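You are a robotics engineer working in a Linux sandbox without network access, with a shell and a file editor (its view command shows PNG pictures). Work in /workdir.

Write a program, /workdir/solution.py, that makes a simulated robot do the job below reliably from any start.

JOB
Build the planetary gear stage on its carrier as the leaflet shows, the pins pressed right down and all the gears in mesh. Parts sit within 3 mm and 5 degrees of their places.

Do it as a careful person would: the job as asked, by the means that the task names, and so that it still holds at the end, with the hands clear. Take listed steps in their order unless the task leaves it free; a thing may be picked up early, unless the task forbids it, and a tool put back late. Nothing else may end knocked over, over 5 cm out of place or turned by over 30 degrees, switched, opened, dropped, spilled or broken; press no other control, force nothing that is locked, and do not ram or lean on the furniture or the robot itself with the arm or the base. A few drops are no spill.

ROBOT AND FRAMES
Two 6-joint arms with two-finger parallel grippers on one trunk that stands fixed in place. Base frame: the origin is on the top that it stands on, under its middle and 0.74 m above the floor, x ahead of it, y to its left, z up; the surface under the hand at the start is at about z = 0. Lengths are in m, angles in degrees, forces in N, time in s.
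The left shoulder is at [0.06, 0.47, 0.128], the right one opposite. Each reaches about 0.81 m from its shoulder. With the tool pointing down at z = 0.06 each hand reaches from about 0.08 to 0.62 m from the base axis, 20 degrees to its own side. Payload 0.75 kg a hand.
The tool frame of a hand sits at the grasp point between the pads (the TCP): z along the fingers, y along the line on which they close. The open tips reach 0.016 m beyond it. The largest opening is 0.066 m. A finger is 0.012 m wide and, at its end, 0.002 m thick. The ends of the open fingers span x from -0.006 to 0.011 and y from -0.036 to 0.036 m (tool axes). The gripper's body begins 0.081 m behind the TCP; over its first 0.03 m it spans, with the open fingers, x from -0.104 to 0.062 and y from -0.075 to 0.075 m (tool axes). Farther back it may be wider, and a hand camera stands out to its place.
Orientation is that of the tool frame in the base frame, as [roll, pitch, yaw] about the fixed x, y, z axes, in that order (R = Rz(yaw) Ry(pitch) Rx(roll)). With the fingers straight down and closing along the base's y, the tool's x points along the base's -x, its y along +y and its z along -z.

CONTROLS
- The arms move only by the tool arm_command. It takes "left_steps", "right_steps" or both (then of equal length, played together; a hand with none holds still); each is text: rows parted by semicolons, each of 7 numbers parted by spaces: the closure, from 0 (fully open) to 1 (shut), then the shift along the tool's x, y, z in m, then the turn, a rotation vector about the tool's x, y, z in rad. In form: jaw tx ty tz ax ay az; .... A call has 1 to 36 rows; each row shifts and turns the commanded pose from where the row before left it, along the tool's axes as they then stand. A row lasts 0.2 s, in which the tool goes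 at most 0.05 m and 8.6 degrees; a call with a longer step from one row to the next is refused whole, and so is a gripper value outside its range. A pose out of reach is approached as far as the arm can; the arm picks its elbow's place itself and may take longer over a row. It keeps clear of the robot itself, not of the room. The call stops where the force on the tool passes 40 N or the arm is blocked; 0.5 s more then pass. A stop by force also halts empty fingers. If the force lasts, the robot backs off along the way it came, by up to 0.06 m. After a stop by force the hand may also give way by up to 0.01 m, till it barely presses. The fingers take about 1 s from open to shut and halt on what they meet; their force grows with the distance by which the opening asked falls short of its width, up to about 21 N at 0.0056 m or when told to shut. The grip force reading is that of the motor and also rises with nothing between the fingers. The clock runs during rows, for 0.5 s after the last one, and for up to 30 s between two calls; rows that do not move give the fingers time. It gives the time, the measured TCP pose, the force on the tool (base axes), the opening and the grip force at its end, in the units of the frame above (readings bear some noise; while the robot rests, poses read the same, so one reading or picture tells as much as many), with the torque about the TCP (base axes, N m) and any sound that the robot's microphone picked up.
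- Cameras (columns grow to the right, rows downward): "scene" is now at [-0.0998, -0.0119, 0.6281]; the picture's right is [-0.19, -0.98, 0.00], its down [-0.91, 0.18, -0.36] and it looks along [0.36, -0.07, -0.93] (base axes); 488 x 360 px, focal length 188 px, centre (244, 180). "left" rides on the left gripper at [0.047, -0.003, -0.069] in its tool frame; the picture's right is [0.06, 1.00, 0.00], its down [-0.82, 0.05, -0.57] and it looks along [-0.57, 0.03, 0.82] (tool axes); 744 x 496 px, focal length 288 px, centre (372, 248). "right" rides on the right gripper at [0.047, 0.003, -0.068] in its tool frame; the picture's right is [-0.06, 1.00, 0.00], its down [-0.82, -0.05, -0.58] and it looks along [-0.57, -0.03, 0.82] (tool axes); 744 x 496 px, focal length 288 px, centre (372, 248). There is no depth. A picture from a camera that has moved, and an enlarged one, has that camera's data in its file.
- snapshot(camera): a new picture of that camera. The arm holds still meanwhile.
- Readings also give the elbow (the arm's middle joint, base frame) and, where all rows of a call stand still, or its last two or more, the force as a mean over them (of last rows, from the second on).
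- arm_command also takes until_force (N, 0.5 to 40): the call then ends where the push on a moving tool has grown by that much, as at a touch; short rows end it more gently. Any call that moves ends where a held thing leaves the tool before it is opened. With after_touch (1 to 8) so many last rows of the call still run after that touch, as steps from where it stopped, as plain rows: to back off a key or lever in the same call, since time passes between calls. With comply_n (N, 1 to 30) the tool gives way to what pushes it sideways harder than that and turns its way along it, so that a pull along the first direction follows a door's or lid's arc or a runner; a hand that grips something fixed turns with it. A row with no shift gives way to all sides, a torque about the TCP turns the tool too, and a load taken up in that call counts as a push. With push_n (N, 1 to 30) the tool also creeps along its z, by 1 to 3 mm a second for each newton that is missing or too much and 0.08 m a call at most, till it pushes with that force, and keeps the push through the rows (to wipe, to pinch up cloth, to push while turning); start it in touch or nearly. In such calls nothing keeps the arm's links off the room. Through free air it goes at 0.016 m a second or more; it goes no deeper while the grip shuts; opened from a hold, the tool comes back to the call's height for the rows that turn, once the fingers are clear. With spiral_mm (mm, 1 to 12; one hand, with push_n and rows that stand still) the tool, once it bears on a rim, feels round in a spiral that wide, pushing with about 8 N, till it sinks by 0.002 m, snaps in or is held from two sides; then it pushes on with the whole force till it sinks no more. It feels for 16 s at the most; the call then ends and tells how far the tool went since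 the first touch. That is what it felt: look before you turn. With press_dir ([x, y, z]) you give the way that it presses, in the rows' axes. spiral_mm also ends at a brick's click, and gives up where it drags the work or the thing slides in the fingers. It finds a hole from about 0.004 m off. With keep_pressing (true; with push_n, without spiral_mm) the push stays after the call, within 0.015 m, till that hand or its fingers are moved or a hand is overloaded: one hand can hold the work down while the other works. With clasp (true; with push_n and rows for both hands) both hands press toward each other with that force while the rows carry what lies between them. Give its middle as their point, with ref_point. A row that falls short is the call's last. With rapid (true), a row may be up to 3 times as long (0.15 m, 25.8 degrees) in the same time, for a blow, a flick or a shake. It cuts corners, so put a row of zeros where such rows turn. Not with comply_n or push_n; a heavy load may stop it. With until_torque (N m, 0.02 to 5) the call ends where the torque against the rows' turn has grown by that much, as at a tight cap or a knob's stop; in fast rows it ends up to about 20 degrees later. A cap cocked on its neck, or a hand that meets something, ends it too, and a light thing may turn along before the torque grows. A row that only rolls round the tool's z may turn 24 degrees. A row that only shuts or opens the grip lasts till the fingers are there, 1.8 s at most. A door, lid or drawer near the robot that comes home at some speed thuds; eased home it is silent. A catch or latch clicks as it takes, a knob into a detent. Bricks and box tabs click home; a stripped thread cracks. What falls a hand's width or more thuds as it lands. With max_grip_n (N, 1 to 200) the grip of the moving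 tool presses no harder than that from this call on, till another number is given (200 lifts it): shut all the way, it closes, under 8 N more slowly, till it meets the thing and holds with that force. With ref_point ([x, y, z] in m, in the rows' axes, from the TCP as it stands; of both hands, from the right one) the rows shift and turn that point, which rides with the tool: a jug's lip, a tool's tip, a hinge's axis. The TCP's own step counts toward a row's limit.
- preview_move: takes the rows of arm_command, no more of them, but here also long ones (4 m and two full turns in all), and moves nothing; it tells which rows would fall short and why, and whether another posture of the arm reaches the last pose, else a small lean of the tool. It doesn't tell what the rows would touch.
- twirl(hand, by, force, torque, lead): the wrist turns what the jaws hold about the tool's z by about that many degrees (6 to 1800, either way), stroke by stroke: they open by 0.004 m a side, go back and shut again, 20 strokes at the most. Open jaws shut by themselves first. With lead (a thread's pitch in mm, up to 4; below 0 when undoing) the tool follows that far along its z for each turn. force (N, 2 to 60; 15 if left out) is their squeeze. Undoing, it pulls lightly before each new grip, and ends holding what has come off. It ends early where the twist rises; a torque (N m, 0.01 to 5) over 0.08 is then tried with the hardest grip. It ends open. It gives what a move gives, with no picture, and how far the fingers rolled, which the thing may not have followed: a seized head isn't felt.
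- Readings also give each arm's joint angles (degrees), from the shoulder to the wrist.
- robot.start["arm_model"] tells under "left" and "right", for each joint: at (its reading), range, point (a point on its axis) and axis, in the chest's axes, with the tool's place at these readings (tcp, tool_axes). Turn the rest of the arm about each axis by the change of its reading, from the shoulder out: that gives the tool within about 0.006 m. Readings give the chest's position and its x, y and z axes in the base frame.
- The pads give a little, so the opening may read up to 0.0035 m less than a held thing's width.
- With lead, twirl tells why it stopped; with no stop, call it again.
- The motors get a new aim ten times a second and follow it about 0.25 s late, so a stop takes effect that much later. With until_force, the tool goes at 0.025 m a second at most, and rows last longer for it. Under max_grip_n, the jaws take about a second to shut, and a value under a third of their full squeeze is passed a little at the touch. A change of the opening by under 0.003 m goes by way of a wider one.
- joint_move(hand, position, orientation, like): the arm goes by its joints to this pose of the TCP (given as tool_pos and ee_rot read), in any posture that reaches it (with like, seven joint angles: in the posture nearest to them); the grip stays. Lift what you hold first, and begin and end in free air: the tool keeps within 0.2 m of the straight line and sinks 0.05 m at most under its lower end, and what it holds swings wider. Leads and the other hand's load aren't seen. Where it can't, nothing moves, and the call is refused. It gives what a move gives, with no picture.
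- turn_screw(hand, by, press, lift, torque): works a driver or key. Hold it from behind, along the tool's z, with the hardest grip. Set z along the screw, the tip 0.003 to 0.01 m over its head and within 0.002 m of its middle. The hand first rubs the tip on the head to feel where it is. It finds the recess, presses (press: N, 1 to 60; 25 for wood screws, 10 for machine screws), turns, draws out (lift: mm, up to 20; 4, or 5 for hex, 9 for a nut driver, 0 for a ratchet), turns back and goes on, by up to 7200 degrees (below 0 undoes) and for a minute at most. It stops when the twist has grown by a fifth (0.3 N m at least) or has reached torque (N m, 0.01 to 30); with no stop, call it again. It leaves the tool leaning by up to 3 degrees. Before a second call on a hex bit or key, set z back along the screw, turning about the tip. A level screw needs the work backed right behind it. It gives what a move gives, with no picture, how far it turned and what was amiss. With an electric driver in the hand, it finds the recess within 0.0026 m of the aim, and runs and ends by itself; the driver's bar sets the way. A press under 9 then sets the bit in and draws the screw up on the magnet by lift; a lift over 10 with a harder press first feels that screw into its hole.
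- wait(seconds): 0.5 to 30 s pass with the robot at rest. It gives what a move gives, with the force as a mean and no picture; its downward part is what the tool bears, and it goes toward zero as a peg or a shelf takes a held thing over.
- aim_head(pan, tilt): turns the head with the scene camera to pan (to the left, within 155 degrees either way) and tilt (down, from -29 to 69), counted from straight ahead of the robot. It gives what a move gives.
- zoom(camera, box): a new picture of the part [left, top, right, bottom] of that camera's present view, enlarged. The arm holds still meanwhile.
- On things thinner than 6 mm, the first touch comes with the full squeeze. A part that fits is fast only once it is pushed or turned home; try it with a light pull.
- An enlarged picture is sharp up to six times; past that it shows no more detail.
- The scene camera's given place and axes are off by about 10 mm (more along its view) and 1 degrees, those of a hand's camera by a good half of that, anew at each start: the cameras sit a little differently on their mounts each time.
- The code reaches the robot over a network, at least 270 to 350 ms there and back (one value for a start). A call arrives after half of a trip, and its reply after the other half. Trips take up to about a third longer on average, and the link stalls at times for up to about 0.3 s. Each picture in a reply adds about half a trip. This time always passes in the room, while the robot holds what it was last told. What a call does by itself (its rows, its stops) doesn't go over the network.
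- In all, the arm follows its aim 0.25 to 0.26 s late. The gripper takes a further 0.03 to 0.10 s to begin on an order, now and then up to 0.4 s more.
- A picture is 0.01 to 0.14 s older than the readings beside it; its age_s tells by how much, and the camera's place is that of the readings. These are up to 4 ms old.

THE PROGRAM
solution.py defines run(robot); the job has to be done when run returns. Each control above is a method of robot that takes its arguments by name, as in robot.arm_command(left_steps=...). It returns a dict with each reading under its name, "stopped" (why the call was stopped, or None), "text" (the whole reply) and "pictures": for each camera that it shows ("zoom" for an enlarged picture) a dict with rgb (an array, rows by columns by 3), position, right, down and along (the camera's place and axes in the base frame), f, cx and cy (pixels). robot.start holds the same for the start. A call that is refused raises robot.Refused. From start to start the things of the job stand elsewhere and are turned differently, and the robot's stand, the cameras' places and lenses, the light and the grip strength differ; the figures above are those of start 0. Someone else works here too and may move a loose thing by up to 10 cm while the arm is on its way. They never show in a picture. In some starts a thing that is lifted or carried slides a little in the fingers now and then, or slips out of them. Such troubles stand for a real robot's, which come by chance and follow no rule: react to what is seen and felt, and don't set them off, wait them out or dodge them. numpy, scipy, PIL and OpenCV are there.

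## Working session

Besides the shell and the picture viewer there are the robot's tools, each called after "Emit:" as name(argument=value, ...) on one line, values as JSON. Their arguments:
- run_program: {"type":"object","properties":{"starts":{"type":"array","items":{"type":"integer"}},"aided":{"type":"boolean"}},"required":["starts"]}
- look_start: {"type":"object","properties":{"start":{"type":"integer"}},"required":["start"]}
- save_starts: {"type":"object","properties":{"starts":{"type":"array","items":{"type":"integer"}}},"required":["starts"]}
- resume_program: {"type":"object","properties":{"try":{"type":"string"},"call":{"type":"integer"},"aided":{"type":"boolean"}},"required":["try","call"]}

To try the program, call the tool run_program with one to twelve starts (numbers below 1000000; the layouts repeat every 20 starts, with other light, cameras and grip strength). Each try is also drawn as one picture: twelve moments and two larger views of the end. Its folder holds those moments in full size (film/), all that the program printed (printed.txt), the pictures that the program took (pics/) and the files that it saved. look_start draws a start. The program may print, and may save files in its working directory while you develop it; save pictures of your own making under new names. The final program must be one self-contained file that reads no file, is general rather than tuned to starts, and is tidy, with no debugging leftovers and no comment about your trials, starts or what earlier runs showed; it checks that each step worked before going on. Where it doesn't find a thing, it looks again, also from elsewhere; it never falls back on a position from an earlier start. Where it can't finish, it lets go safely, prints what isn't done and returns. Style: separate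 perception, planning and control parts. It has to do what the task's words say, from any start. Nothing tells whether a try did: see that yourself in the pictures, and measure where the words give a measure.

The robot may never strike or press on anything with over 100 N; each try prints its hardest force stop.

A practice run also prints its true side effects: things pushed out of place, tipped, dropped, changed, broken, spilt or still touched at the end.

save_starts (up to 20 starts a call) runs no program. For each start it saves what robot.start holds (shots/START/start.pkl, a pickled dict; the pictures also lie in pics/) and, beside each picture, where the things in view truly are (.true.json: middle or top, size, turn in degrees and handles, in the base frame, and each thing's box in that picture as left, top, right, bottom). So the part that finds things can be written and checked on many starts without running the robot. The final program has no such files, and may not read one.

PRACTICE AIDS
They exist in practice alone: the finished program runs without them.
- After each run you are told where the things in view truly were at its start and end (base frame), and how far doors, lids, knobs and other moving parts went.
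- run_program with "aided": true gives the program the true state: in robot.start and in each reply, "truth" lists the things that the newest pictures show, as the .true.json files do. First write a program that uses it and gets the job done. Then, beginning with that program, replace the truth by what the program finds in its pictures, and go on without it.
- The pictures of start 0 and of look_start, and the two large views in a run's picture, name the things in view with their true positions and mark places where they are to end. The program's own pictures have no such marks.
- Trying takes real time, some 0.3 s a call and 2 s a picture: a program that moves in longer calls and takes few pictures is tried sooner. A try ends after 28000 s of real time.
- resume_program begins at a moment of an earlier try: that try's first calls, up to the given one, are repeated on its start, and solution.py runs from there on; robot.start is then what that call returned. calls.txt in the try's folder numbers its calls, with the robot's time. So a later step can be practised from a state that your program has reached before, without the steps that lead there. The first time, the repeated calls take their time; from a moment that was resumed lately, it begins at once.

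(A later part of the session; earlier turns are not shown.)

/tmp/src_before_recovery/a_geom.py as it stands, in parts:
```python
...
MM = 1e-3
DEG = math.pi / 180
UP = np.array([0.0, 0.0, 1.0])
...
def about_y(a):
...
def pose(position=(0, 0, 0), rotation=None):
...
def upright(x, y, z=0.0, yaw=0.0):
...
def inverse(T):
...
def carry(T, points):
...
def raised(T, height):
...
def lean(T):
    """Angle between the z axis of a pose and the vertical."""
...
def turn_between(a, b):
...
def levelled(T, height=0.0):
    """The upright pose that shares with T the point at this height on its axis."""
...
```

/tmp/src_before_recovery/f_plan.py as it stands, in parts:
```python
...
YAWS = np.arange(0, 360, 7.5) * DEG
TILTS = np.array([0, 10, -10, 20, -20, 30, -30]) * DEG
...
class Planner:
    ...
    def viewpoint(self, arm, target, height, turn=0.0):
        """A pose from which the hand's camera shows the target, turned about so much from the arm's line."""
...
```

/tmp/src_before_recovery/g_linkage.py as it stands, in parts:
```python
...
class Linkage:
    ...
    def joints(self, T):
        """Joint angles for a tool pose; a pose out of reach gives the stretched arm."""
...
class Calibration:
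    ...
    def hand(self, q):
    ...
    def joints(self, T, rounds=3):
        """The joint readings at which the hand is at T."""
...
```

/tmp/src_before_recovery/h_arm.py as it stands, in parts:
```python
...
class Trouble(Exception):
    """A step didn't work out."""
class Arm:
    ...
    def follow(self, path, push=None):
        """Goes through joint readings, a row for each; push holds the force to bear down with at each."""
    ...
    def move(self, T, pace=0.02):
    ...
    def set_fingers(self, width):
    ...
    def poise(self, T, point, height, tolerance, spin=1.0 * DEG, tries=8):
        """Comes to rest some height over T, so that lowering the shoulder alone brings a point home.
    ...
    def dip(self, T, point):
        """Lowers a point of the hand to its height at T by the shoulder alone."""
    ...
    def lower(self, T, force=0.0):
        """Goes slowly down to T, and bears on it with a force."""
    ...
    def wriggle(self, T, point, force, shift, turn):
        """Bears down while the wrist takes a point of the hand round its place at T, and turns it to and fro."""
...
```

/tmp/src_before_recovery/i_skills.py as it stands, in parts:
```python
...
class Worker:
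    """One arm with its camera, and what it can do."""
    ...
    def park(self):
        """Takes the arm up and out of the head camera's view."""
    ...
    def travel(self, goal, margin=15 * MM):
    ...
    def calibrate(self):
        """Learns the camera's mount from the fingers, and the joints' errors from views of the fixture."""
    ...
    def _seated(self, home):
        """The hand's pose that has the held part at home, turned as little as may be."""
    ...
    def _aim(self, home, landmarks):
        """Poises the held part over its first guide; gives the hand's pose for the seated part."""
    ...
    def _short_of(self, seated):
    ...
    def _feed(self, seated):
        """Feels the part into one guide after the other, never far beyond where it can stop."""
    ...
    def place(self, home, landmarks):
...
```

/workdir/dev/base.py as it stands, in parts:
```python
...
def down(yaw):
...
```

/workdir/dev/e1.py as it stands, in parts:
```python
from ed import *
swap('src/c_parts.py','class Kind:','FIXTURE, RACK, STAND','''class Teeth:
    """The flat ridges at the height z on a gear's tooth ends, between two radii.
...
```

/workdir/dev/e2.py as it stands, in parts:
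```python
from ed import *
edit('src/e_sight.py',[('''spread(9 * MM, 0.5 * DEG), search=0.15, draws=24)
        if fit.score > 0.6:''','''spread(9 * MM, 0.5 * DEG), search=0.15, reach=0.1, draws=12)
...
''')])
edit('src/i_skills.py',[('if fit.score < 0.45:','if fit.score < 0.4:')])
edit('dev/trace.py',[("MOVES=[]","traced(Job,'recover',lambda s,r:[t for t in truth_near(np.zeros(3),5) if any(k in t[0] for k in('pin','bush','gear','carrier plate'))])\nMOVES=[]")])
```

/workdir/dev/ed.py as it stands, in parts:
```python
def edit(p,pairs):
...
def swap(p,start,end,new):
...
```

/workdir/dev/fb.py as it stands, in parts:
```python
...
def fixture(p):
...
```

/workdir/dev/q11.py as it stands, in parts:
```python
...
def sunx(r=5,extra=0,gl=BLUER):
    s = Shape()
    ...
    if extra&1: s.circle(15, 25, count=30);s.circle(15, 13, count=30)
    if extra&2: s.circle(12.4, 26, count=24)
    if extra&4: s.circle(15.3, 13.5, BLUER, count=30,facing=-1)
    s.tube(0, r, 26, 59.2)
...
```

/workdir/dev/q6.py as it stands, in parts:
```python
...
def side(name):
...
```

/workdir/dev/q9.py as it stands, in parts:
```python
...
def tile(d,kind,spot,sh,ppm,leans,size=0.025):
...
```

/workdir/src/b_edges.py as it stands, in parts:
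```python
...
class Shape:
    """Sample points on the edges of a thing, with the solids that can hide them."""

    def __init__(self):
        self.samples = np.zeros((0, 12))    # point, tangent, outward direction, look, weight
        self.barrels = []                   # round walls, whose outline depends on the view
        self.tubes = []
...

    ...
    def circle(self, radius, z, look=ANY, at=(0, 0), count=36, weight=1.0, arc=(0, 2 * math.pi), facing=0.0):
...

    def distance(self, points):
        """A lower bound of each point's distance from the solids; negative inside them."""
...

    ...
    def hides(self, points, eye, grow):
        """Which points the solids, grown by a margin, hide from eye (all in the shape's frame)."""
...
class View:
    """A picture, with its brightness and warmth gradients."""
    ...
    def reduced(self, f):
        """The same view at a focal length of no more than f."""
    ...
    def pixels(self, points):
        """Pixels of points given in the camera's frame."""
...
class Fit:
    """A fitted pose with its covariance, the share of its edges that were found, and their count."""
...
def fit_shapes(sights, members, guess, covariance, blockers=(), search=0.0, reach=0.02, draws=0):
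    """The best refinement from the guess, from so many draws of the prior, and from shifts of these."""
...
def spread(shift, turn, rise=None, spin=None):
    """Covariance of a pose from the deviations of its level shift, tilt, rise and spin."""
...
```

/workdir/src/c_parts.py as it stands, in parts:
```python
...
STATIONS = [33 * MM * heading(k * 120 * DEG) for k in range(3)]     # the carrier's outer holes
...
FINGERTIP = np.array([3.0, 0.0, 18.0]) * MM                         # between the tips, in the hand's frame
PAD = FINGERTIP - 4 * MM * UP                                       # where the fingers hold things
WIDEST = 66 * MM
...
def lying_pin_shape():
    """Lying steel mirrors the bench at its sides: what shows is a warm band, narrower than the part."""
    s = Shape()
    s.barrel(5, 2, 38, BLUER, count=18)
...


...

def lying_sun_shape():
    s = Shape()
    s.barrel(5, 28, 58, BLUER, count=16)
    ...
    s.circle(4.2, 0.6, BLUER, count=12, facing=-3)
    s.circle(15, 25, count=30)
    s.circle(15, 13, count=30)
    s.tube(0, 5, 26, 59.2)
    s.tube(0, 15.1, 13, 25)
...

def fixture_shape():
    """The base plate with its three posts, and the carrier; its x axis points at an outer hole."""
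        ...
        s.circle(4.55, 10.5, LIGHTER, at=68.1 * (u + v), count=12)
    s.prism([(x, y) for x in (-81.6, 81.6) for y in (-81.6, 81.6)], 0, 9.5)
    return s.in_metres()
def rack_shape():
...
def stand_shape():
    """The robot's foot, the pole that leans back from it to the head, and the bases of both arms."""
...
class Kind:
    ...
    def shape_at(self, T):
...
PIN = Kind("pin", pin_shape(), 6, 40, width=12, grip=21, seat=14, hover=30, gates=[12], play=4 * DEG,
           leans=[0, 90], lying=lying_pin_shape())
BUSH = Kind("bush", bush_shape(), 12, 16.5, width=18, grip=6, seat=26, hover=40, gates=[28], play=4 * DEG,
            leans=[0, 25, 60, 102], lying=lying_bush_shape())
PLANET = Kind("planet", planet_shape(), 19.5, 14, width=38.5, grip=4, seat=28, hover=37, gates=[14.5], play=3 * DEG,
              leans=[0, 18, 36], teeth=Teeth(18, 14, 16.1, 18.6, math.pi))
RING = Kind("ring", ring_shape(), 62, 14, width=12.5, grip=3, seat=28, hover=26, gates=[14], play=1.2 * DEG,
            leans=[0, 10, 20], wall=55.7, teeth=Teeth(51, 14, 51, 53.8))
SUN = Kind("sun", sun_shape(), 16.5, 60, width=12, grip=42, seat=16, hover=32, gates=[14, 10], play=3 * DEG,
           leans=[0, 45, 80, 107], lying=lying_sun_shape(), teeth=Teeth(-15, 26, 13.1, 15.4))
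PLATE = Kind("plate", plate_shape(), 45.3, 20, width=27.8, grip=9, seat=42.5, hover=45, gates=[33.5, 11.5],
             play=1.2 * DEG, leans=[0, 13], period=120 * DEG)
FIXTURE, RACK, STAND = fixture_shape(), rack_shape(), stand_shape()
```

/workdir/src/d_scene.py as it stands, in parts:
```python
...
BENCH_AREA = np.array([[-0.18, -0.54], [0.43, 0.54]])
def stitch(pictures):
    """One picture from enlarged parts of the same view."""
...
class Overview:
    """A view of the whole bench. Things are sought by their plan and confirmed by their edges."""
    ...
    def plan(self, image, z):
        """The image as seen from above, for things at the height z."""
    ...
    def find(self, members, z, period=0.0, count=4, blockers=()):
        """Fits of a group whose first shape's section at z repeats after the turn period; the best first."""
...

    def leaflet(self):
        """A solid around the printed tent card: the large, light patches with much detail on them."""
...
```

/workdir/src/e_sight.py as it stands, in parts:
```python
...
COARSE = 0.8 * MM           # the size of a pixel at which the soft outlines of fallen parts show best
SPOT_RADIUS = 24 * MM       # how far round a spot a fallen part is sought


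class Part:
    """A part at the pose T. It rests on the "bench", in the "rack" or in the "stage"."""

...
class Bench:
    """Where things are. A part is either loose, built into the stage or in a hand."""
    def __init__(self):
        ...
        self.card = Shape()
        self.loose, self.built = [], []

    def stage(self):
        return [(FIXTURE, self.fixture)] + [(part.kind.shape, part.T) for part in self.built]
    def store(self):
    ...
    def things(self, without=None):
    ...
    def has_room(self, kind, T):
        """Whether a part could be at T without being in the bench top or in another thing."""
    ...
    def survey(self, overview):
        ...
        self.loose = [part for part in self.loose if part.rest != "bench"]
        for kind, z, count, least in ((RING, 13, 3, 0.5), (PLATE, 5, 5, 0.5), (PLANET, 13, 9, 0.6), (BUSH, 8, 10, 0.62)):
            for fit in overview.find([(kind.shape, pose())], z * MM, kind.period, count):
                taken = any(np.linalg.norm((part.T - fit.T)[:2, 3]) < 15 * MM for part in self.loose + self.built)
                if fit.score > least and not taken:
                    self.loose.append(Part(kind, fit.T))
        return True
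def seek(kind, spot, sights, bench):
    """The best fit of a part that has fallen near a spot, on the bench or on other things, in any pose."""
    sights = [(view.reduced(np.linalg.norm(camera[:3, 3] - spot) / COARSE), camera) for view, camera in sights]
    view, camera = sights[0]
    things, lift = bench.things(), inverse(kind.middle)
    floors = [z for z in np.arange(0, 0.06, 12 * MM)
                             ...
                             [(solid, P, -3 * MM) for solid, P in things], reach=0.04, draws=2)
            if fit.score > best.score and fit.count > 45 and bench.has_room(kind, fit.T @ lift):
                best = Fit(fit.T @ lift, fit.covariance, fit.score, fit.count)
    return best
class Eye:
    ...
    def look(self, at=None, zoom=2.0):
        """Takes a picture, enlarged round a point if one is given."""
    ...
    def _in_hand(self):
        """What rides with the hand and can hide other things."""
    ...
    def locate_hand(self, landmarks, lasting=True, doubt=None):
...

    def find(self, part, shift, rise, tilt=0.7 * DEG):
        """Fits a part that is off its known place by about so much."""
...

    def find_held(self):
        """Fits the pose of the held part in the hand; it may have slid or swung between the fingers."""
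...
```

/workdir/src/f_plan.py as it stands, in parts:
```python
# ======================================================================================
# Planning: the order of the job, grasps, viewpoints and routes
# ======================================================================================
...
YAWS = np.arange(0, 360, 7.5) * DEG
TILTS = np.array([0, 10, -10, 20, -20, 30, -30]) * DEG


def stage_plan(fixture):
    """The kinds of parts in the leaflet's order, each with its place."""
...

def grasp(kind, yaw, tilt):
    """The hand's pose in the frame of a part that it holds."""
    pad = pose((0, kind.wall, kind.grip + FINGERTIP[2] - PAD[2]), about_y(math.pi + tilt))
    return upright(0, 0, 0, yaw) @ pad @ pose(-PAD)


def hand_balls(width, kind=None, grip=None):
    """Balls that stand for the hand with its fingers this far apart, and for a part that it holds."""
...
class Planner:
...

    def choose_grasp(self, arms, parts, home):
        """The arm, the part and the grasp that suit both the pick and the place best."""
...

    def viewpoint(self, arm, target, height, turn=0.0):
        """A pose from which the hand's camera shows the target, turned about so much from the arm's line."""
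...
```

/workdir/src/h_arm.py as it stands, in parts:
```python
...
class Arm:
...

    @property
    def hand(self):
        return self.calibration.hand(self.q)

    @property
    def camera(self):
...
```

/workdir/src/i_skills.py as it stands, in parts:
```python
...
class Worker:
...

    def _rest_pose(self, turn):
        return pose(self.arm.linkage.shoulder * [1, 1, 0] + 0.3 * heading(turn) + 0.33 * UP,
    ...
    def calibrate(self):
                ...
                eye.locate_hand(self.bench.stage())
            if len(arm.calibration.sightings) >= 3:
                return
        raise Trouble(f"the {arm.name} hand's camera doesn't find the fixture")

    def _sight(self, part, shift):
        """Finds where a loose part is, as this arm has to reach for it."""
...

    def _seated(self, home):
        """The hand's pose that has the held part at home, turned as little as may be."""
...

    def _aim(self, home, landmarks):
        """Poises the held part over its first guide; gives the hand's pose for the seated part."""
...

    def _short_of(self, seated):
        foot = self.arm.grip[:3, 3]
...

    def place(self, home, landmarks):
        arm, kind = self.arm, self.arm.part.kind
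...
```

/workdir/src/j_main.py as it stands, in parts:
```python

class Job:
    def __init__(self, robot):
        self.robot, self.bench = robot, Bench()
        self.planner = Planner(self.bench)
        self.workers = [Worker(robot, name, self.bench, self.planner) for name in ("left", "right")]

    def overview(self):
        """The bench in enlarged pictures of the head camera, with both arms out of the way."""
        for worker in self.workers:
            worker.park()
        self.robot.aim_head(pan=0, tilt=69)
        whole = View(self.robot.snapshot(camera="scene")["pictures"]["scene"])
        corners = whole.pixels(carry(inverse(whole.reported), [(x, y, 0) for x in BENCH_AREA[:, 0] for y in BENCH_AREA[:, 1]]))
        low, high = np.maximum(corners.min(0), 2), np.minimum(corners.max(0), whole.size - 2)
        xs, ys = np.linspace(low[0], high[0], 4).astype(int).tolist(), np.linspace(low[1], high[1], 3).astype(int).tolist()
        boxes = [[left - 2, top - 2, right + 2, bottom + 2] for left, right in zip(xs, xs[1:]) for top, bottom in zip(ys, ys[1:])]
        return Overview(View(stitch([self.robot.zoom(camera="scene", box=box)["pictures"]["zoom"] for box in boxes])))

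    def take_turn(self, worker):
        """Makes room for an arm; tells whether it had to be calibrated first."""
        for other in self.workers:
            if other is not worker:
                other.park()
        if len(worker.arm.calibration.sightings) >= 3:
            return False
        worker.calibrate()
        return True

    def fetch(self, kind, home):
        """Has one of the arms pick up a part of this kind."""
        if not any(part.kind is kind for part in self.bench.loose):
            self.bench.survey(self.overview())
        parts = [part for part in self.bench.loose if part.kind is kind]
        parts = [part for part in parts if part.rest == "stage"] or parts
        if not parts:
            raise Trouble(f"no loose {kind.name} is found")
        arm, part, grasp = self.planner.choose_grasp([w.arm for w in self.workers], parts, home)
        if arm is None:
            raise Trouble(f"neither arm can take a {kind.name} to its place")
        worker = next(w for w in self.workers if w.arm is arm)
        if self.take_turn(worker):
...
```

```bash
cd /workdir/dev; cat > /tmp/e.py <<'EOF'
from ed import *
edit('src/b_edges.py',[
('''    """Sample points on the edges of a thing, with the solids that can hide them."""

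    def __init__(self):
''','''    """Sample points on the edges of a thing, with the solids that can hide them."""

    def __init__(self, enough=0.42):
        self.enough = enough                # the score from which a fit counts
'''),
])
edit('src/c_parts.py',[
("""narrower than the part.\"\"\"
    s = Shape()""","""narrower than the part.\"\"\"
    s = Shape(enough=0.28)"""),
("""def lying_sun_shape():
    s = Shape()""","""def lying_sun_shape():
    s = Shape(enough=0.28)"""),
("""    s.circle(15, 25, count=30)
    s.circle(15, 13, count=30)
""","""    s.circle(12.4, 26, count=24)
"""),
("for y in (-81.6, 81.6)], 0, 9.5)","for y in (-81.6, 81.6)], -10, 9.5)"),
])
edit('src/d_scene.py',[
("    def leaflet(self):",'''    def strange_spots(self, things):
        """The middles of the warm patches that the placed things don't account for; the largest first."""
        z = 14 * MM
        strange = self.plan(self.warmer, z) > 0.05
        for shape, T in things + [(STAND, pose())]:
            back, cells = inverse(T), self.grid[strange]
            strange[strange] = ~shape.hides(carry(back, np.c_[cells, np.full(len(cells), z)]),
                                            (back @ self.camera)[:3, 3], 4 * MM)
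        strange = cv2.morphologyEx(strange.astype(np.uint8), cv2.MORPH_OPEN, np.ones((3, 3)))
        count, labels = cv2.connectedComponents(strange)
        patches = sorted((self.grid[labels == k] for k in range(1, count)), key=len, reverse=True)
        return [np.r_[patch.mean(0), 0] for patch in patches if np.ptp(patch, axis=0).max() < 0.15]

    def leaflet(self):'''),
])
edit('src/e_sight.py',[
('''It rests on the "bench", in the "rack" or in the "stage"."""''','''It rests on the "bench", in the "rack", in the "stage" or, after a fall, "astray"."""'''),
("""        self.loose, self.built = [], []
""","""        self.loose, self.built = [], []
        self.lost_at = None         # where a part went missing last
"""),
("""        for kind, z, count, least in ((RING, 13, 3, 0.5), (PLATE, 5, 5, 0.5), (PLANET, 13, 9, 0.6), (BUSH, 8, 10, 0.62)):
            for fit in overview.find([(kind.shape, pose())], z * MM, kind.period, count):
                taken = any(np.linalg.norm((part.T - fit.T)[:2, 3]) < 15 * MM for part in self.loose + self.built)
                if fit.score > least and not taken:
""","""        for kind, z, count, least in ((RING, 13, 4, 0.5), (PLATE, 5, 6, 0.6), (PLANET, 13, 10, 0.66), (BUSH, 8, 12, 0.62)):
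            for fit in overview.find([(kind.shape, pose())], z * MM, kind.period, count):
                if fit.score > least and self.lacks(kind) and self.has_room(kind, fit.T):
"""),
("""    def distance(self, points):""",'''    def lacks(self, kind):
        return sum(part.kind is kind for part in self.loose + self.built) < sum(other is kind for other, _ in LEAFLET)

    def distance(self, points):'''),
('''    """The best fit of a part that has fallen near a spot, on the bench or on other things, in any pose."""''',
'''    """The best fit of a part that has fallen near a spot, on the bench or on other things, in any pose.

    Its score tells by how much it is better than enough.
    """'''),
("""            if fit.score > best.score and fit.count > 45 and bench.has_room(kind, fit.T @ lift):
                best = Fit(fit.T @ lift, fit.covariance, fit.score, fit.count)""",
"""            if fit.score - shape.enough > best.score and fit.count > 45 and bench.has_room(kind, fit.T @ lift):
                best = Fit(fit.T @ lift, fit.covariance, fit.score - shape.enough, fit.count)"""),
])
swap('src/e_sight.py','    def find(self, part','    def find_held','''    def find(self, part, shift, rise, tilt):
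        """The pose of a part that is off its known one by about so much, or None."""
        kind, shape, camera = part.kind, part.kind.shape_at(part.T), self.arm.camera
        hiding = self._in_hand() + [(solid, T, -1 * MM if solid is RACK or part.rest == "astray" else 0.5 * MM)
                                    for solid, T in self.bench.things(without=part)]
        distance = np.linalg.norm((camera - part.T)[:3, 3])
        view = self.view.reduced(distance / COARSE) if shape is kind.lying else self.view
        prior = spread(shift, tilt, rise, 5 * DEG if kind.period else 3 * DEG * math.sin(lean(part.T)))
        fit = fit_shapes([(view, camera)], [(shape, inverse(kind.middle))], part.T @ kind.middle, prior, hiding,
                         search=2.5 * shift / distance, draws=2)
        return fit.T @ inverse(kind.middle) if fit.score > shape.enough else None

''')
edit('src/c_parts.py',[
("FIXTURE, RACK, STAND = fixture_shape(), rack_shape(), stand_shape()\n",
"""FIXTURE, RACK, STAND = fixture_shape(), rack_shape(), stand_shape()

# The parts in the leaflet's order, each with its place on the carrier.
LEAFLET = ([(kind, station) for kind in (PIN, BUSH, PLANET) for station in STATIONS]
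           + [(kind, np.zeros(3)) for kind in (RING, SUN, PLATE)])
"""),
])
swap('src/f_plan.py','def stage_plan','def hand_balls','''def grasp(kind, yaw, tilt):
    """The hand's pose in the frame of a part that it holds; a steep grasp is nearer to the fingertips."""
    pad = pose((0, kind.wall, kind.grip + FINGERTIP[2] - PAD[2]), about_y(math.pi + tilt))
    return upright(0, 0, 0, yaw) @ pad @ pose(-PAD - UP * (1.5 * MM if abs(tilt) > 35 * DEG else 0))


''')
edit('src/f_plan.py',[
("TILTS = np.array([0, 10, -10, 20, -20, 30, -30]) * DEG\n","TILTS = np.array([0, 10, -10, 20, -20, 30, -30]) * DEG\nSTEEP_TILTS = np.array([-40, -47, -54, -61, -68, 47, 54, 61]) * DEG      # for standing a toppled part up\n"),
("# Planning: the order of the job, grasps, viewpoints and routes","# Planning: grasps, places, viewpoints and routes"),
])
swap('src/f_plan.py','    def choose_grasp','    def viewpoint','''    def pick_costs(self, arm, part, grasps):
        """How ill each grasp suits for picking a part up; after a fall the fingers may graze what it lies on."""
        slack = 3 * MM if part.rest == "astray" else 0
        poses = [raised(part.T @ G, slack) for G in grasps]
        costs = self.costs(arm, poses, part.kind.opening, 0.06, part, slack)
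        return (costs + [(T[2, 1] / 0.25) ** 2 for T in poses]
                + 4 * np.linalg.norm((part.T[:3, 3] - arm.linkage.shoulder)[:2]))

    def choose_grasp(self, arms, parts, places, tilts):
        """The arm, the part and the grasp that suit best both for the pick and for one of the places."""
        kind, best = parts[0].kind, (np.inf, None, None, None)
        for tilt, arm in itertools.product(tilts, arms):
            leaning = (abs(tilt - tilts[0]) / (10 * DEG)) ** 1.5
            grasps = [grasp(kind, yaw, tilt) for yaw in YAWS]
            picks = [leaning + self.pick_costs(arm, part, grasps) for part in parts if leaning < best[0]]
            if picks and np.min(picks) < best[0]:
                puts = np.min([self.costs(arm, [T @ G for G in grasps], kind.width + 6 * MM, kind.hover) for T in places], 0)
                costs = np.array(picks) + (np.tile(puts.reshape(3, -1).min(0), 3) if kind.period else puts.min())
                if costs.min() < best[0]:
                    part, yaw = np.unravel_index(costs.argmin(), costs.shape)
                    best = (costs.min(), arm, parts[part], grasps[yaw])
        return best[1:]

    def place_costs(self, arm, poses):
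        kind = arm.part.kind
        return self.costs(arm, poses, kind.width + 6 * MM, kind.hover, overlap=4 * MM)

    def choose_place(self, arm, places):
        """The pose of the hand that suits best for bringing its part to one of the places."""
        turns = np.arange(3) * arm.part.kind.period if arm.part.kind.period else YAWS
        poses = [T @ upright(0, 0, 0, turn) @ inverse(arm.grip) for T in places for turn in turns]
        costs = self.place_costs(arm, poses)
        return poses[costs.argmin()] if np.isfinite(costs.min()) else None

    def free_places(self, kind, near):
        """Roomy places on the bench, near a point, for standing a part on."""
        spots = np.array([(x, y, 0) for x in np.arange(0.12, 0.33, 0.05) for y in np.arange(-0.3, 0.31, 0.05)])
        room = np.array([self.bench.distance([spot + UP * 7 * MM]) for spot in spots]) - kind.radius
        costs = np.linalg.norm(spots - near, axis=1) - 4 * np.minimum(room, 0.06) + (room < 10 * MM)
        return [pose(spot) for spot in spots[np.argsort(costs)[:8]]]

''')
swap('src/i_skills.py','    def _sight(self','    def _seated','''    def look_for(self, kind, spot):
        """Looks at a spot from two sides; gives the best fit of a part that has fallen there or near by."""
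        sights, best = [], Fit(None)
        self.arm.set_fingers(WIDEST)
        for turn in (55, -55):
            self.travel(self.planner.viewpoint(self.arm, spot, 0.13, turn * DEG), 40 * MM)
            self.eye.look(spot, 1.5)
            sights.append((self.eye.view, self.arm.camera))
        for step in sorted(itertools.product((-1, 0, 1), (-1, 0, 1), [0]), key=np.linalg.norm):
            if best.score < CONVINCING:
                fit = seek(kind, spot + 1.8 * SPOT_RADIUS * np.array(step), sights, self.bench)
                best = fit if fit.score > best.score else best
        return best

    def _sight(self, part, shift):
        """Finds where a loose part is, as this arm has to reach for it."""
        self.eye.look()
        if part.rest in ("rack", "stage"):
            self.eye.locate_hand(self.bench.store() if part.rest == "rack" else self.bench.stage(),
                                 doubt=spread(1 * MM, 0.3 * DEG))
        standing = lean(part.T) < 5 * DEG
        shift, rise = (1 * MM, 0.5 * MM) if part.rest == "rack" else (shift, 3 * MM)
        T = self.eye.find(part, shift, rise, 0.7 * DEG if standing else 2 * DEG)
        if T is None:
            self.bench.lose(part)
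            raise Trouble(f"the {part.kind.name} isn't where it was")
        part.T = levelled(T, part.kind.height / 2) if standing else T

    def holds(self):
        """Whether the fingers are shut on their part."""
        arm = self.arm
        return arm.part is not None and arm.part.kind.width - 5 * MM < arm.width < arm.part.kind.width + 3 * MM

    def pick(self, part, grasp):
        arm, kind = self.arm, part.kind
        arm.set_fingers(kind.opening)
        self.travel(raised(part.T @ grasp, 0.06))
        self._sight(part, 6 * MM)
        if not arm.move(raised(part.T @ grasp, 6 * MM)):
            raise Trouble(f"the hand was stopped on its way to the {kind.name}")
        self._sight(part, 2 * MM)
        arm.poise(part.T @ grasp, PAD, 0, 1.2 * MM, 2 * DEG, tries=4)
        arm.part, arm.grip = part, inverse(arm.hand) @ part.T
        arm.grip[1, 3] = inverse(grasp)[1, 3]
        self.bench.loose.remove(part)
        arm.set_fingers(0)
        lift = kind.hover if part.rest == "stage" else 25 * MM
        if not (self.holds() and arm.move(raised(arm.hand, lift), 0.008) and self.holds()):
            self.bench.lose(self.release(kind.opening))
            raise Trouble(f"the {kind.name} wasn't picked up")

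    def _sight_grip(self):
        """Brings the held part's pose in the hand up to date from a close view; tells whether it was seen."""
        arm = self.arm
        self.eye.look(carry(arm.hand @ arm.grip, np.zeros(3)), 1.0 if arm.part.kind.wall else 1.6)
        fit = self.eye.find_held()
        if fit.score > 0.4:
            arm.grip = fit.T
        return fit.score > 0.4

''')
swap('src/i_skills.py','    def _aim','    def _short_of','''    def _aim(self, home):
        """Poises the held part over its first guide; gives the hand's pose for the seated part."""
        arm, kind = self.arm, self.arm.part.kind
        for k in range(5):
            if not self._sight_grip():
                raise Trouble(f"the {kind.name} isn't seen in the hand")
            if not self.eye.locate_hand(self.bench.stage(), lasting=k < 2):
                raise Trouble(f"the place for the {kind.name} isn't seen")
            seated, foot = self._seated(home), arm.grip[:3, 3]
            if np.isinf(self.planner.place_costs(arm, [seated])[0]):
                raise Trouble(f"the {kind.name} has slid in the fingers")
            entry = raised(seated, kind.gates[0] - 1 * MM)
            if k and arm.poise(entry, foot, 4 * MM, (0.8 + 0.15 * k) * MM, 1.2 * kind.play, tries=0):
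                break
            arm.poise(entry, foot, 4 * MM, 0.7 * MM, 0.7 * kind.play, tries=4)
        return seated

''')
swap('src/i_skills.py','    def place(self',None,'''    def place(self, home):
        """Brings the held part home in the stage and lets go of it there."""
        arm, kind = self.arm, self.arm.part.kind
        goal = self.planner.choose_place(arm, [home])
        self.travel(None if goal is None else raised(goal, kind.hover), 10 * MM)
        for _ in range(3):
            seated = self._aim(home)
            arm.heard = ""
            if self._feed(seated):
                break
            if not self.holds():
                raise Trouble(f"the {kind.name} slipped out of the fingers")
            arm.move(raised(seated, kind.gates[0] + 6 * MM), 0.008)
        else:
            raise Trouble(f"the {kind.name} doesn't go down")
        for force in (4.5, 7.0):
            if kind is PIN and "snap" not in arm.heard:
                arm.wriggle(seated, arm.grip[:3, 3], force, 1 * MM, 5 * DEG)
        part = self.release(kind.width + 6 * MM)
        part.rest = "stage"
        return part

    def set_down(self):
        """Stands the held part on a free place of the bench or, failing that, on what is under it."""
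        arm, kind = self.arm, self.arm.part.kind
        goal = self.planner.choose_place(arm, self.planner.free_places(kind, arm.hand[:3, 3]))
        try:
            self.travel(None if goal is None else raised(goal, 25 * MM), 10 * MM)
            self._sight_grip()
            standing = levelled(arm.hand @ arm.grip)
            arm.move(raised(standing, 12 * MM - standing[2, 3]) @ inverse(arm.grip), 0.008)
        except Trouble as trouble:
            print(f"Setting the {kind.name} down on the spot: {trouble}.")
        goal = arm.hand
        while self.holds() and self._short_of(goal) < 2.5 * MM and (goal @ arm.grip)[2, 3] > -12 * MM:
            goal = raised(goal, -4 * MM)
            arm.lower(goal, 1.0)
        self.release(kind.opening).rest = "astray"

    def release(self, width):
        """Lets go of the part, which is loose from then on, and rises until the fingertips are over it."""
        arm, kind = self.arm, self.arm.part.kind
        arm.follow([arm.q])
        arm.set_fingers(width)
        part, arm.part = arm.part, None
        part.T = arm.hand @ arm.grip
        self.bench.loose.append(part)
        arm.move(raised(arm.hand, max(kind.hover, kind.height + 12 * MM) - kind.grip), 0.008)
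        return part

    def inspect(self, part, home):
        """Looks at a loose part in the stage; tells whether it sits at home."""
        kind = part.kind
        self.arm.set_fingers(min(kind.opening + 10 * MM, WIDEST))
        self.eye.look(home[:3, 3], 1.0 if kind.wall else 1.6)
        self.eye.locate_hand(self.bench.stage() + [(kind.shape, home)] * (kind is PLATE), lasting=False)
        part.T = home
        T = self.eye.find(part, 0.3 * MM, 3 * MM, 2 * DEG)
        if T is None:
            self.bench.lose(part)
            raise Trouble(f"the {kind.name} isn't seen in its place")
        part.T = T
        return np.linalg.norm(((T - home) @ kind.middle)[:3, 3]) < 2.5 * MM and lean(T) < 4 * DEG

    def press(self, pin):
        """Presses a pin down with the shut fingertips until it snaps."""
        arm = self.arm
        downward = turn_between(arm.hand[:3, 2], -UP) @ arm.hand[:3, :3]
        touch = pose(carry(pin.T, UP * pin.kind.height), downward) @ pose(-FINGERTIP)
        arm.move(raised(touch, 10 * MM), 0.008)
        arm.set_fingers(0)
        arm.poise(touch, FINGERTIP, 3 * MM, 1.0 * MM, 5 * DEG, tries=4)
        arm.dip(raised(touch, -2 * MM), FINGERTIP)
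        for force in (6.0, 10.0, 15.0):
            if "snap" not in arm.heard:
                touch = raised(touch, carry(arm.hand, FINGERTIP)[2] - carry(touch, FINGERTIP)[2])
                arm.follow([arm.calibration.joints(touch)] * 6, force * np.array([0.5, 0.7, 0.9, 1, 1, 1]))
        arm.follow([arm.q])
        arm.move(raised(arm.hand, 12 * MM), 0.008)

    def finish(self, part, home):
        """Checks that a part sits at home, and presses a pin that hasn't snapped; tells whether it is built in."""
        seated = self.inspect(part, home)
        if part.kind is PIN and not (seated and "snap" in self.arm.heard):
            self.press(part)
            seated = self.inspect(part, home)
        if seated:
            part.T, part.rest = home, "stage"
            self.bench.loose.remove(part)
            self.bench.built.append(part)
        return seated
''')
edit('src/e_sight.py',[
("""    def distance(self, points):""",'''    def lose(self, part):
        self.loose.remove(part)
        self.lost_at = (part.T @ part.kind.middle)[:3, 3] * [1, 1, 0]

    def distance(self, points):'''),
("SPOT_RADIUS = 24 * MM       # how far round a spot a fallen part is sought\n","SPOT_RADIUS = 24 * MM       # how far round a spot a fallen part is sought\nCONVINCING = 0.1            # a fit that is so much better than enough ends the search\n"),
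])
open('/workdir/src/j_main.py','w').write('''

class Job:
    """Shares the steps out to the arms, and decides what to do when one goes wrong."""

    def __init__(self, robot):
        self.robot, self.bench = robot, Bench()
        self.planner = Planner(self.bench)
        self.workers = [Worker(robot, name, self.bench, self.planner) for name in ("left", "right")]
        self.gazes = itertools.cycle([(0, 69), (14, 69), (-14, 69), (0, 58)])

    def survey(self):
        """Looks the bench over in enlarged pictures of the head camera, each time from another side."""
        for worker in self.workers:
            worker.park()
        pan, tilt = next(self.gazes)
        self.robot.aim_head(pan=pan, tilt=tilt)
        whole = View(self.robot.snapshot(camera="scene")["pictures"]["scene"])
        corners = [(x, y, 0) for x in BENCH_AREA[:, 0] for y in BENCH_AREA[:, 1]]
        corners = whole.pixels(carry(inverse(whole.reported), corners))
        low, high = np.maximum(corners.min(0), 2), np.minimum(corners.max(0), whole.size - 2)
        xs, ys = (np.linspace(a, b, count).astype(int).tolist() for a, b, count in zip(low, high, (4, 3)))
        boxes = [[left - 2, top - 2, right + 2, bottom + 2]
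                 for left, right in zip(xs, xs[1:]) for top, bottom in zip(ys, ys[1:])]
        overview = Overview(View(stitch([self.robot.zoom(camera="scene", box=box)["pictures"]["zoom"] for box in boxes])))
        self.bench.survey(overview)
        return overview

    def take_turn(self, worker):
        """Makes room for an arm, and has it calibrated before its first step."""
        for other in self.workers:
            if other is not worker:
                other.park()
        if not worker.calibrated:
            worker.calibrate()
        return worker

    def nearest(self, point):
        return self.take_turn(min(self.workers, key=lambda worker: np.linalg.norm(worker.arm.linkage.shoulder - point)))

    def likely_spots(self):
        """Where a missing part may be: where it was lost, where the bench shows something strange, in the stage."""
        if self.bench.lost_at is not None:
            yield self.bench.lost_at
        yield from self.survey().strange_spots(self.bench.things())[:5]
        yield self.bench.fixture[:3, 3]

    def search(self, kind):
        best = Fit(None)
        for spot in self.likely_spots():
            if not self.bench.lacks(kind):
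                return
            try:
                best = max(best, self.nearest(spot).look_for(kind, spot), key=lambda fit: fit.score)
            except Trouble as trouble:
                print(f"Looking elsewhere: {trouble}.")
            if best.score > CONVINCING:
                break
        if best.T is not None:
            self.bench.loose.append(Part(kind, best.T, "astray"))

    def pick(self, parts, places, tilts):
        """Has the arm that suits best pick up one of the parts; gives its worker, or None if none can."""
        arm, part, grasp = self.planner.choose_grasp([worker.arm for worker in self.workers], parts, places, tilts)
        if arm is None:
            return None
        worker = next(worker for worker in self.workers if worker.arm is arm)
        if not worker.calibrated:
            self.take_turn(worker)
            return self.pick(parts, places, tilts)
        self.take_turn(worker).pick(part, grasp)
        return worker

    def stand_up(self, part):
        """Moves a part that can't be taken straight to the stage onto a free place, upright."""
        places = self.planner.free_places(part.kind, part.T[:3, 3])
        if part.kind is PIN and lean(part.T) > 45 * DEG:
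            part.T = self.planner.handier_end_up(part, [worker.arm for worker in self.workers])
        worker = self.pick([part], places, STEEP_TILTS if lean(part.T) > 50 * DEG else TILTS)
        if worker is None:
            self.bench.lose(part)
            raise Trouble(f"neither arm can take hold of the {part.kind.name}")
        worker.set_down()

    def fetch(self, kind, home):
        """Has a part of this kind picked up, a stray one first; gives the worker that holds it."""
        parts = [part for part in self.bench.loose if part.kind is kind]
        parts = [part for part in parts if part.rest in ("stage", "astray")] or parts
        if not parts:
            raise Trouble(f"no loose {kind.name} is found")
        worker = self.pick(parts, [home], TILTS) if lean(parts[0].T) < 50 * DEG else None
        if worker is None:
            self.stand_up(parts[0])
            worker = self.pick(self.bench.loose[-1:], [home], TILTS)
        if worker is None:
            raise Trouble(f"neither arm can take the {kind.name} to its place")
        return worker

    def is_home(self, kind, home):
        """Looks again, from elsewhere, at a loose part that may be at home already; tells whether it is."""
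        for part in self.bench.loose:
            if part.kind is kind and np.linalg.norm((part.T - home)[:3, 3]) < 6 * MM:
                worker, top = self.nearest(home[:3, 3]), carry(home, UP * kind.height)
                worker.travel(self.planner.viewpoint(worker.arm, top, 0.05, 40 * DEG))
                return worker.finish(part, home)
        return False

    def install(self, kind, home):
        worker = next((worker for worker in self.workers if worker.holds()), None)
        if worker is None:
            if self.bench.lacks(kind):
                self.search(kind)
            if self.is_home(kind, home):
                return
            worker = self.fetch(kind, home)
        if not worker.finish(worker.place(home), home):
            raise Trouble(f"the {kind.name} doesn't sit in its place")

    def recover(self, put_down):
        """After trouble: a part that has fallen is looked for; one that is still held may be put down."""
        for worker in self.workers:
            if worker.arm.part is not None:
                worker.arm.set_fingers(0)
                if not worker.holds():
                    self.bench.lose(worker.release(worker.arm.part.kind.opening))
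                    self.survey()
                elif put_down:
                    worker.set_down()

    def step(self, kind, home):
        for attempt in range(8):
            try:
                self.recover(put_down=attempt in (2, 4, 6))
                return self.install(kind, home)
            except Trouble as trouble:
                print(f"Trying again: {trouble}.")
        raise Trouble(f"the {kind.name} couldn't be fitted")

    def build(self):
        for _ in range(4):
            if self.bench.fixture is None or self.bench.rack is None:
                self.survey()
        if self.bench.fixture is None or self.bench.rack is None:
            raise Trouble("the fixture or the rack isn't found")
        for kind, spot in LEAFLET:
            self.step(kind, self.bench.fixture @ pose(spot + UP * kind.seat))

    def clear_away(self):
        """Puts down what is still held, and takes both hands away from the work."""
        for worker in self.workers:
            try:
                if worker.holds():
                    worker.set_down()
                worker.park()
            except (Trouble, self.robot.Refused) as trouble:
                print(f"The {worker.arm.name} arm isn't parked: {trouble}.")


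def run(robot):
    job = Job(robot)
    try:
        job.build()
    except (Trouble, robot.Refused) as trouble:
        print(f"Giving up: {trouble}.")
    finally:
        job.clear_away()
    left = [kind.name for kind, _ in LEAFLET[len(job.bench.built):]]
    print("Not fitted: " + ", ".join(left) + "." if left else "The gear stage is built.")
''')
edit('src/i_skills.py',[
("    def _rest_pose(self, turn):","""    @property
    def calibrated(self):
        return len(self.arm.calibration.sightings) >= 3

    def _rest_pose(self, turn):"""),
("            if len(arm.calibration.sightings) >= 3:\n","            if self.calibrated:\n"),
])
edit('src/f_plan.py',[
("    def place_costs(self",'''    def handier_end_up(self, pin, arms):
        """Of the two like poses of a lying pin, the one whose top is easier to grasp from."""
        twins = [Part(PIN, pin.T @ PIN.middle @ pose(rotation=about_y(turn)) @ inverse(PIN.middle), pin.rest)
                 for turn in (0, math.pi)]
        grasps = [grasp(PIN, yaw, STEEP_TILTS[1]) for yaw in YAWS]
        return min(twins, key=lambda twin: min(self.pick_costs(arm, twin, grasps, pin).min() for arm in arms)).T

    def place_costs(self'''),
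])
EOF
PYTHONPATH=. python3 /tmp/e.py
```

```text
(no output)
```

```bash
cd /workdir; ls; ls src dev; wc -l src/*; cat dev/build.py; cat dev/ed.py
```

```text
dev
pics
runs
shots
solution.py
src
start0
dev:
a.txt
b.txt
ba.py
ba2.py
base.py
bias.py
build.py
cams0.pkl
dry.py
e1.py
e2.py
e3.py
ed.py
fb.py
fingba.py
fixP.pkl
fixba.py
fixgeo.py
fr.py
kin.py
kinfit.py
layouts.pkl
lg.sh
lib.py
mklay.py
mont.py
mv.py
mv2.py
mv3.py
ov.py
partba.py
pb.py
pb2.py
ph.py
ph2.py
plot.py
q1.py
q10.py
q11.py
q2.py
q3.py
q4.py
q5.py
q6.py
q7.py
q8.py
q9.py
rackba.py
reg.py
scenecams.pkl
scn.py
show.py
sm.py
steps.py
stiff.py
t_fing.py
t_scene.py
t_scene2.py
trace.py
x1.py
x2.py
x_prev.py
x_scene.py
x_steps.py

src:
a_geom.py
b_edges.py
c_parts.py
d_scene.py
e_sight.py
f_plan.py
g_linkage.py
h_arm.py
i_skills.py
j_main.py
  104 src/a_geom.py
  303 src/b_edges.py
  264 src/c_parts.py
  115 src/d_scene.py
  209 src/e_sight.py
  154 src/f_plan.py
  131 src/g_linkage.py
  194 src/h_arm.py
  257 src/i_skills.py
  168 src/j_main.py
 1899 total
import sys,glob
# usage: build.py [extra dev files...]; '-only a_,e_' restricts the src parts
args=sys.argv[1:]
parts=sorted(glob.glob('/workdir/src/*.py'))
if args and args[0]=='-only':
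    parts=[p for p in parts if p.split('/')[-1][:2] in args[1].split(',')];args=args[2:]
open('/workdir/solution.py','w').write(''.join(open(p).read() for p in parts)+''.join('\n\n'+open(a).read() for a in args))
def edit(p,pairs):
    p='/workdir/'+p;s=open(p).read()
    for a,b in pairs:
        assert a in s,(p,a);s=s.replace(a,b)
    open(p,'w').write(s)
def swap(p,start,end,new):
    p='/workdir/'+p;s=open(p).read();a=s.index(start);b=s.index(end,a) if end else len(s)
    open(p,'w').write(s[:a]+new+s[b:])
```

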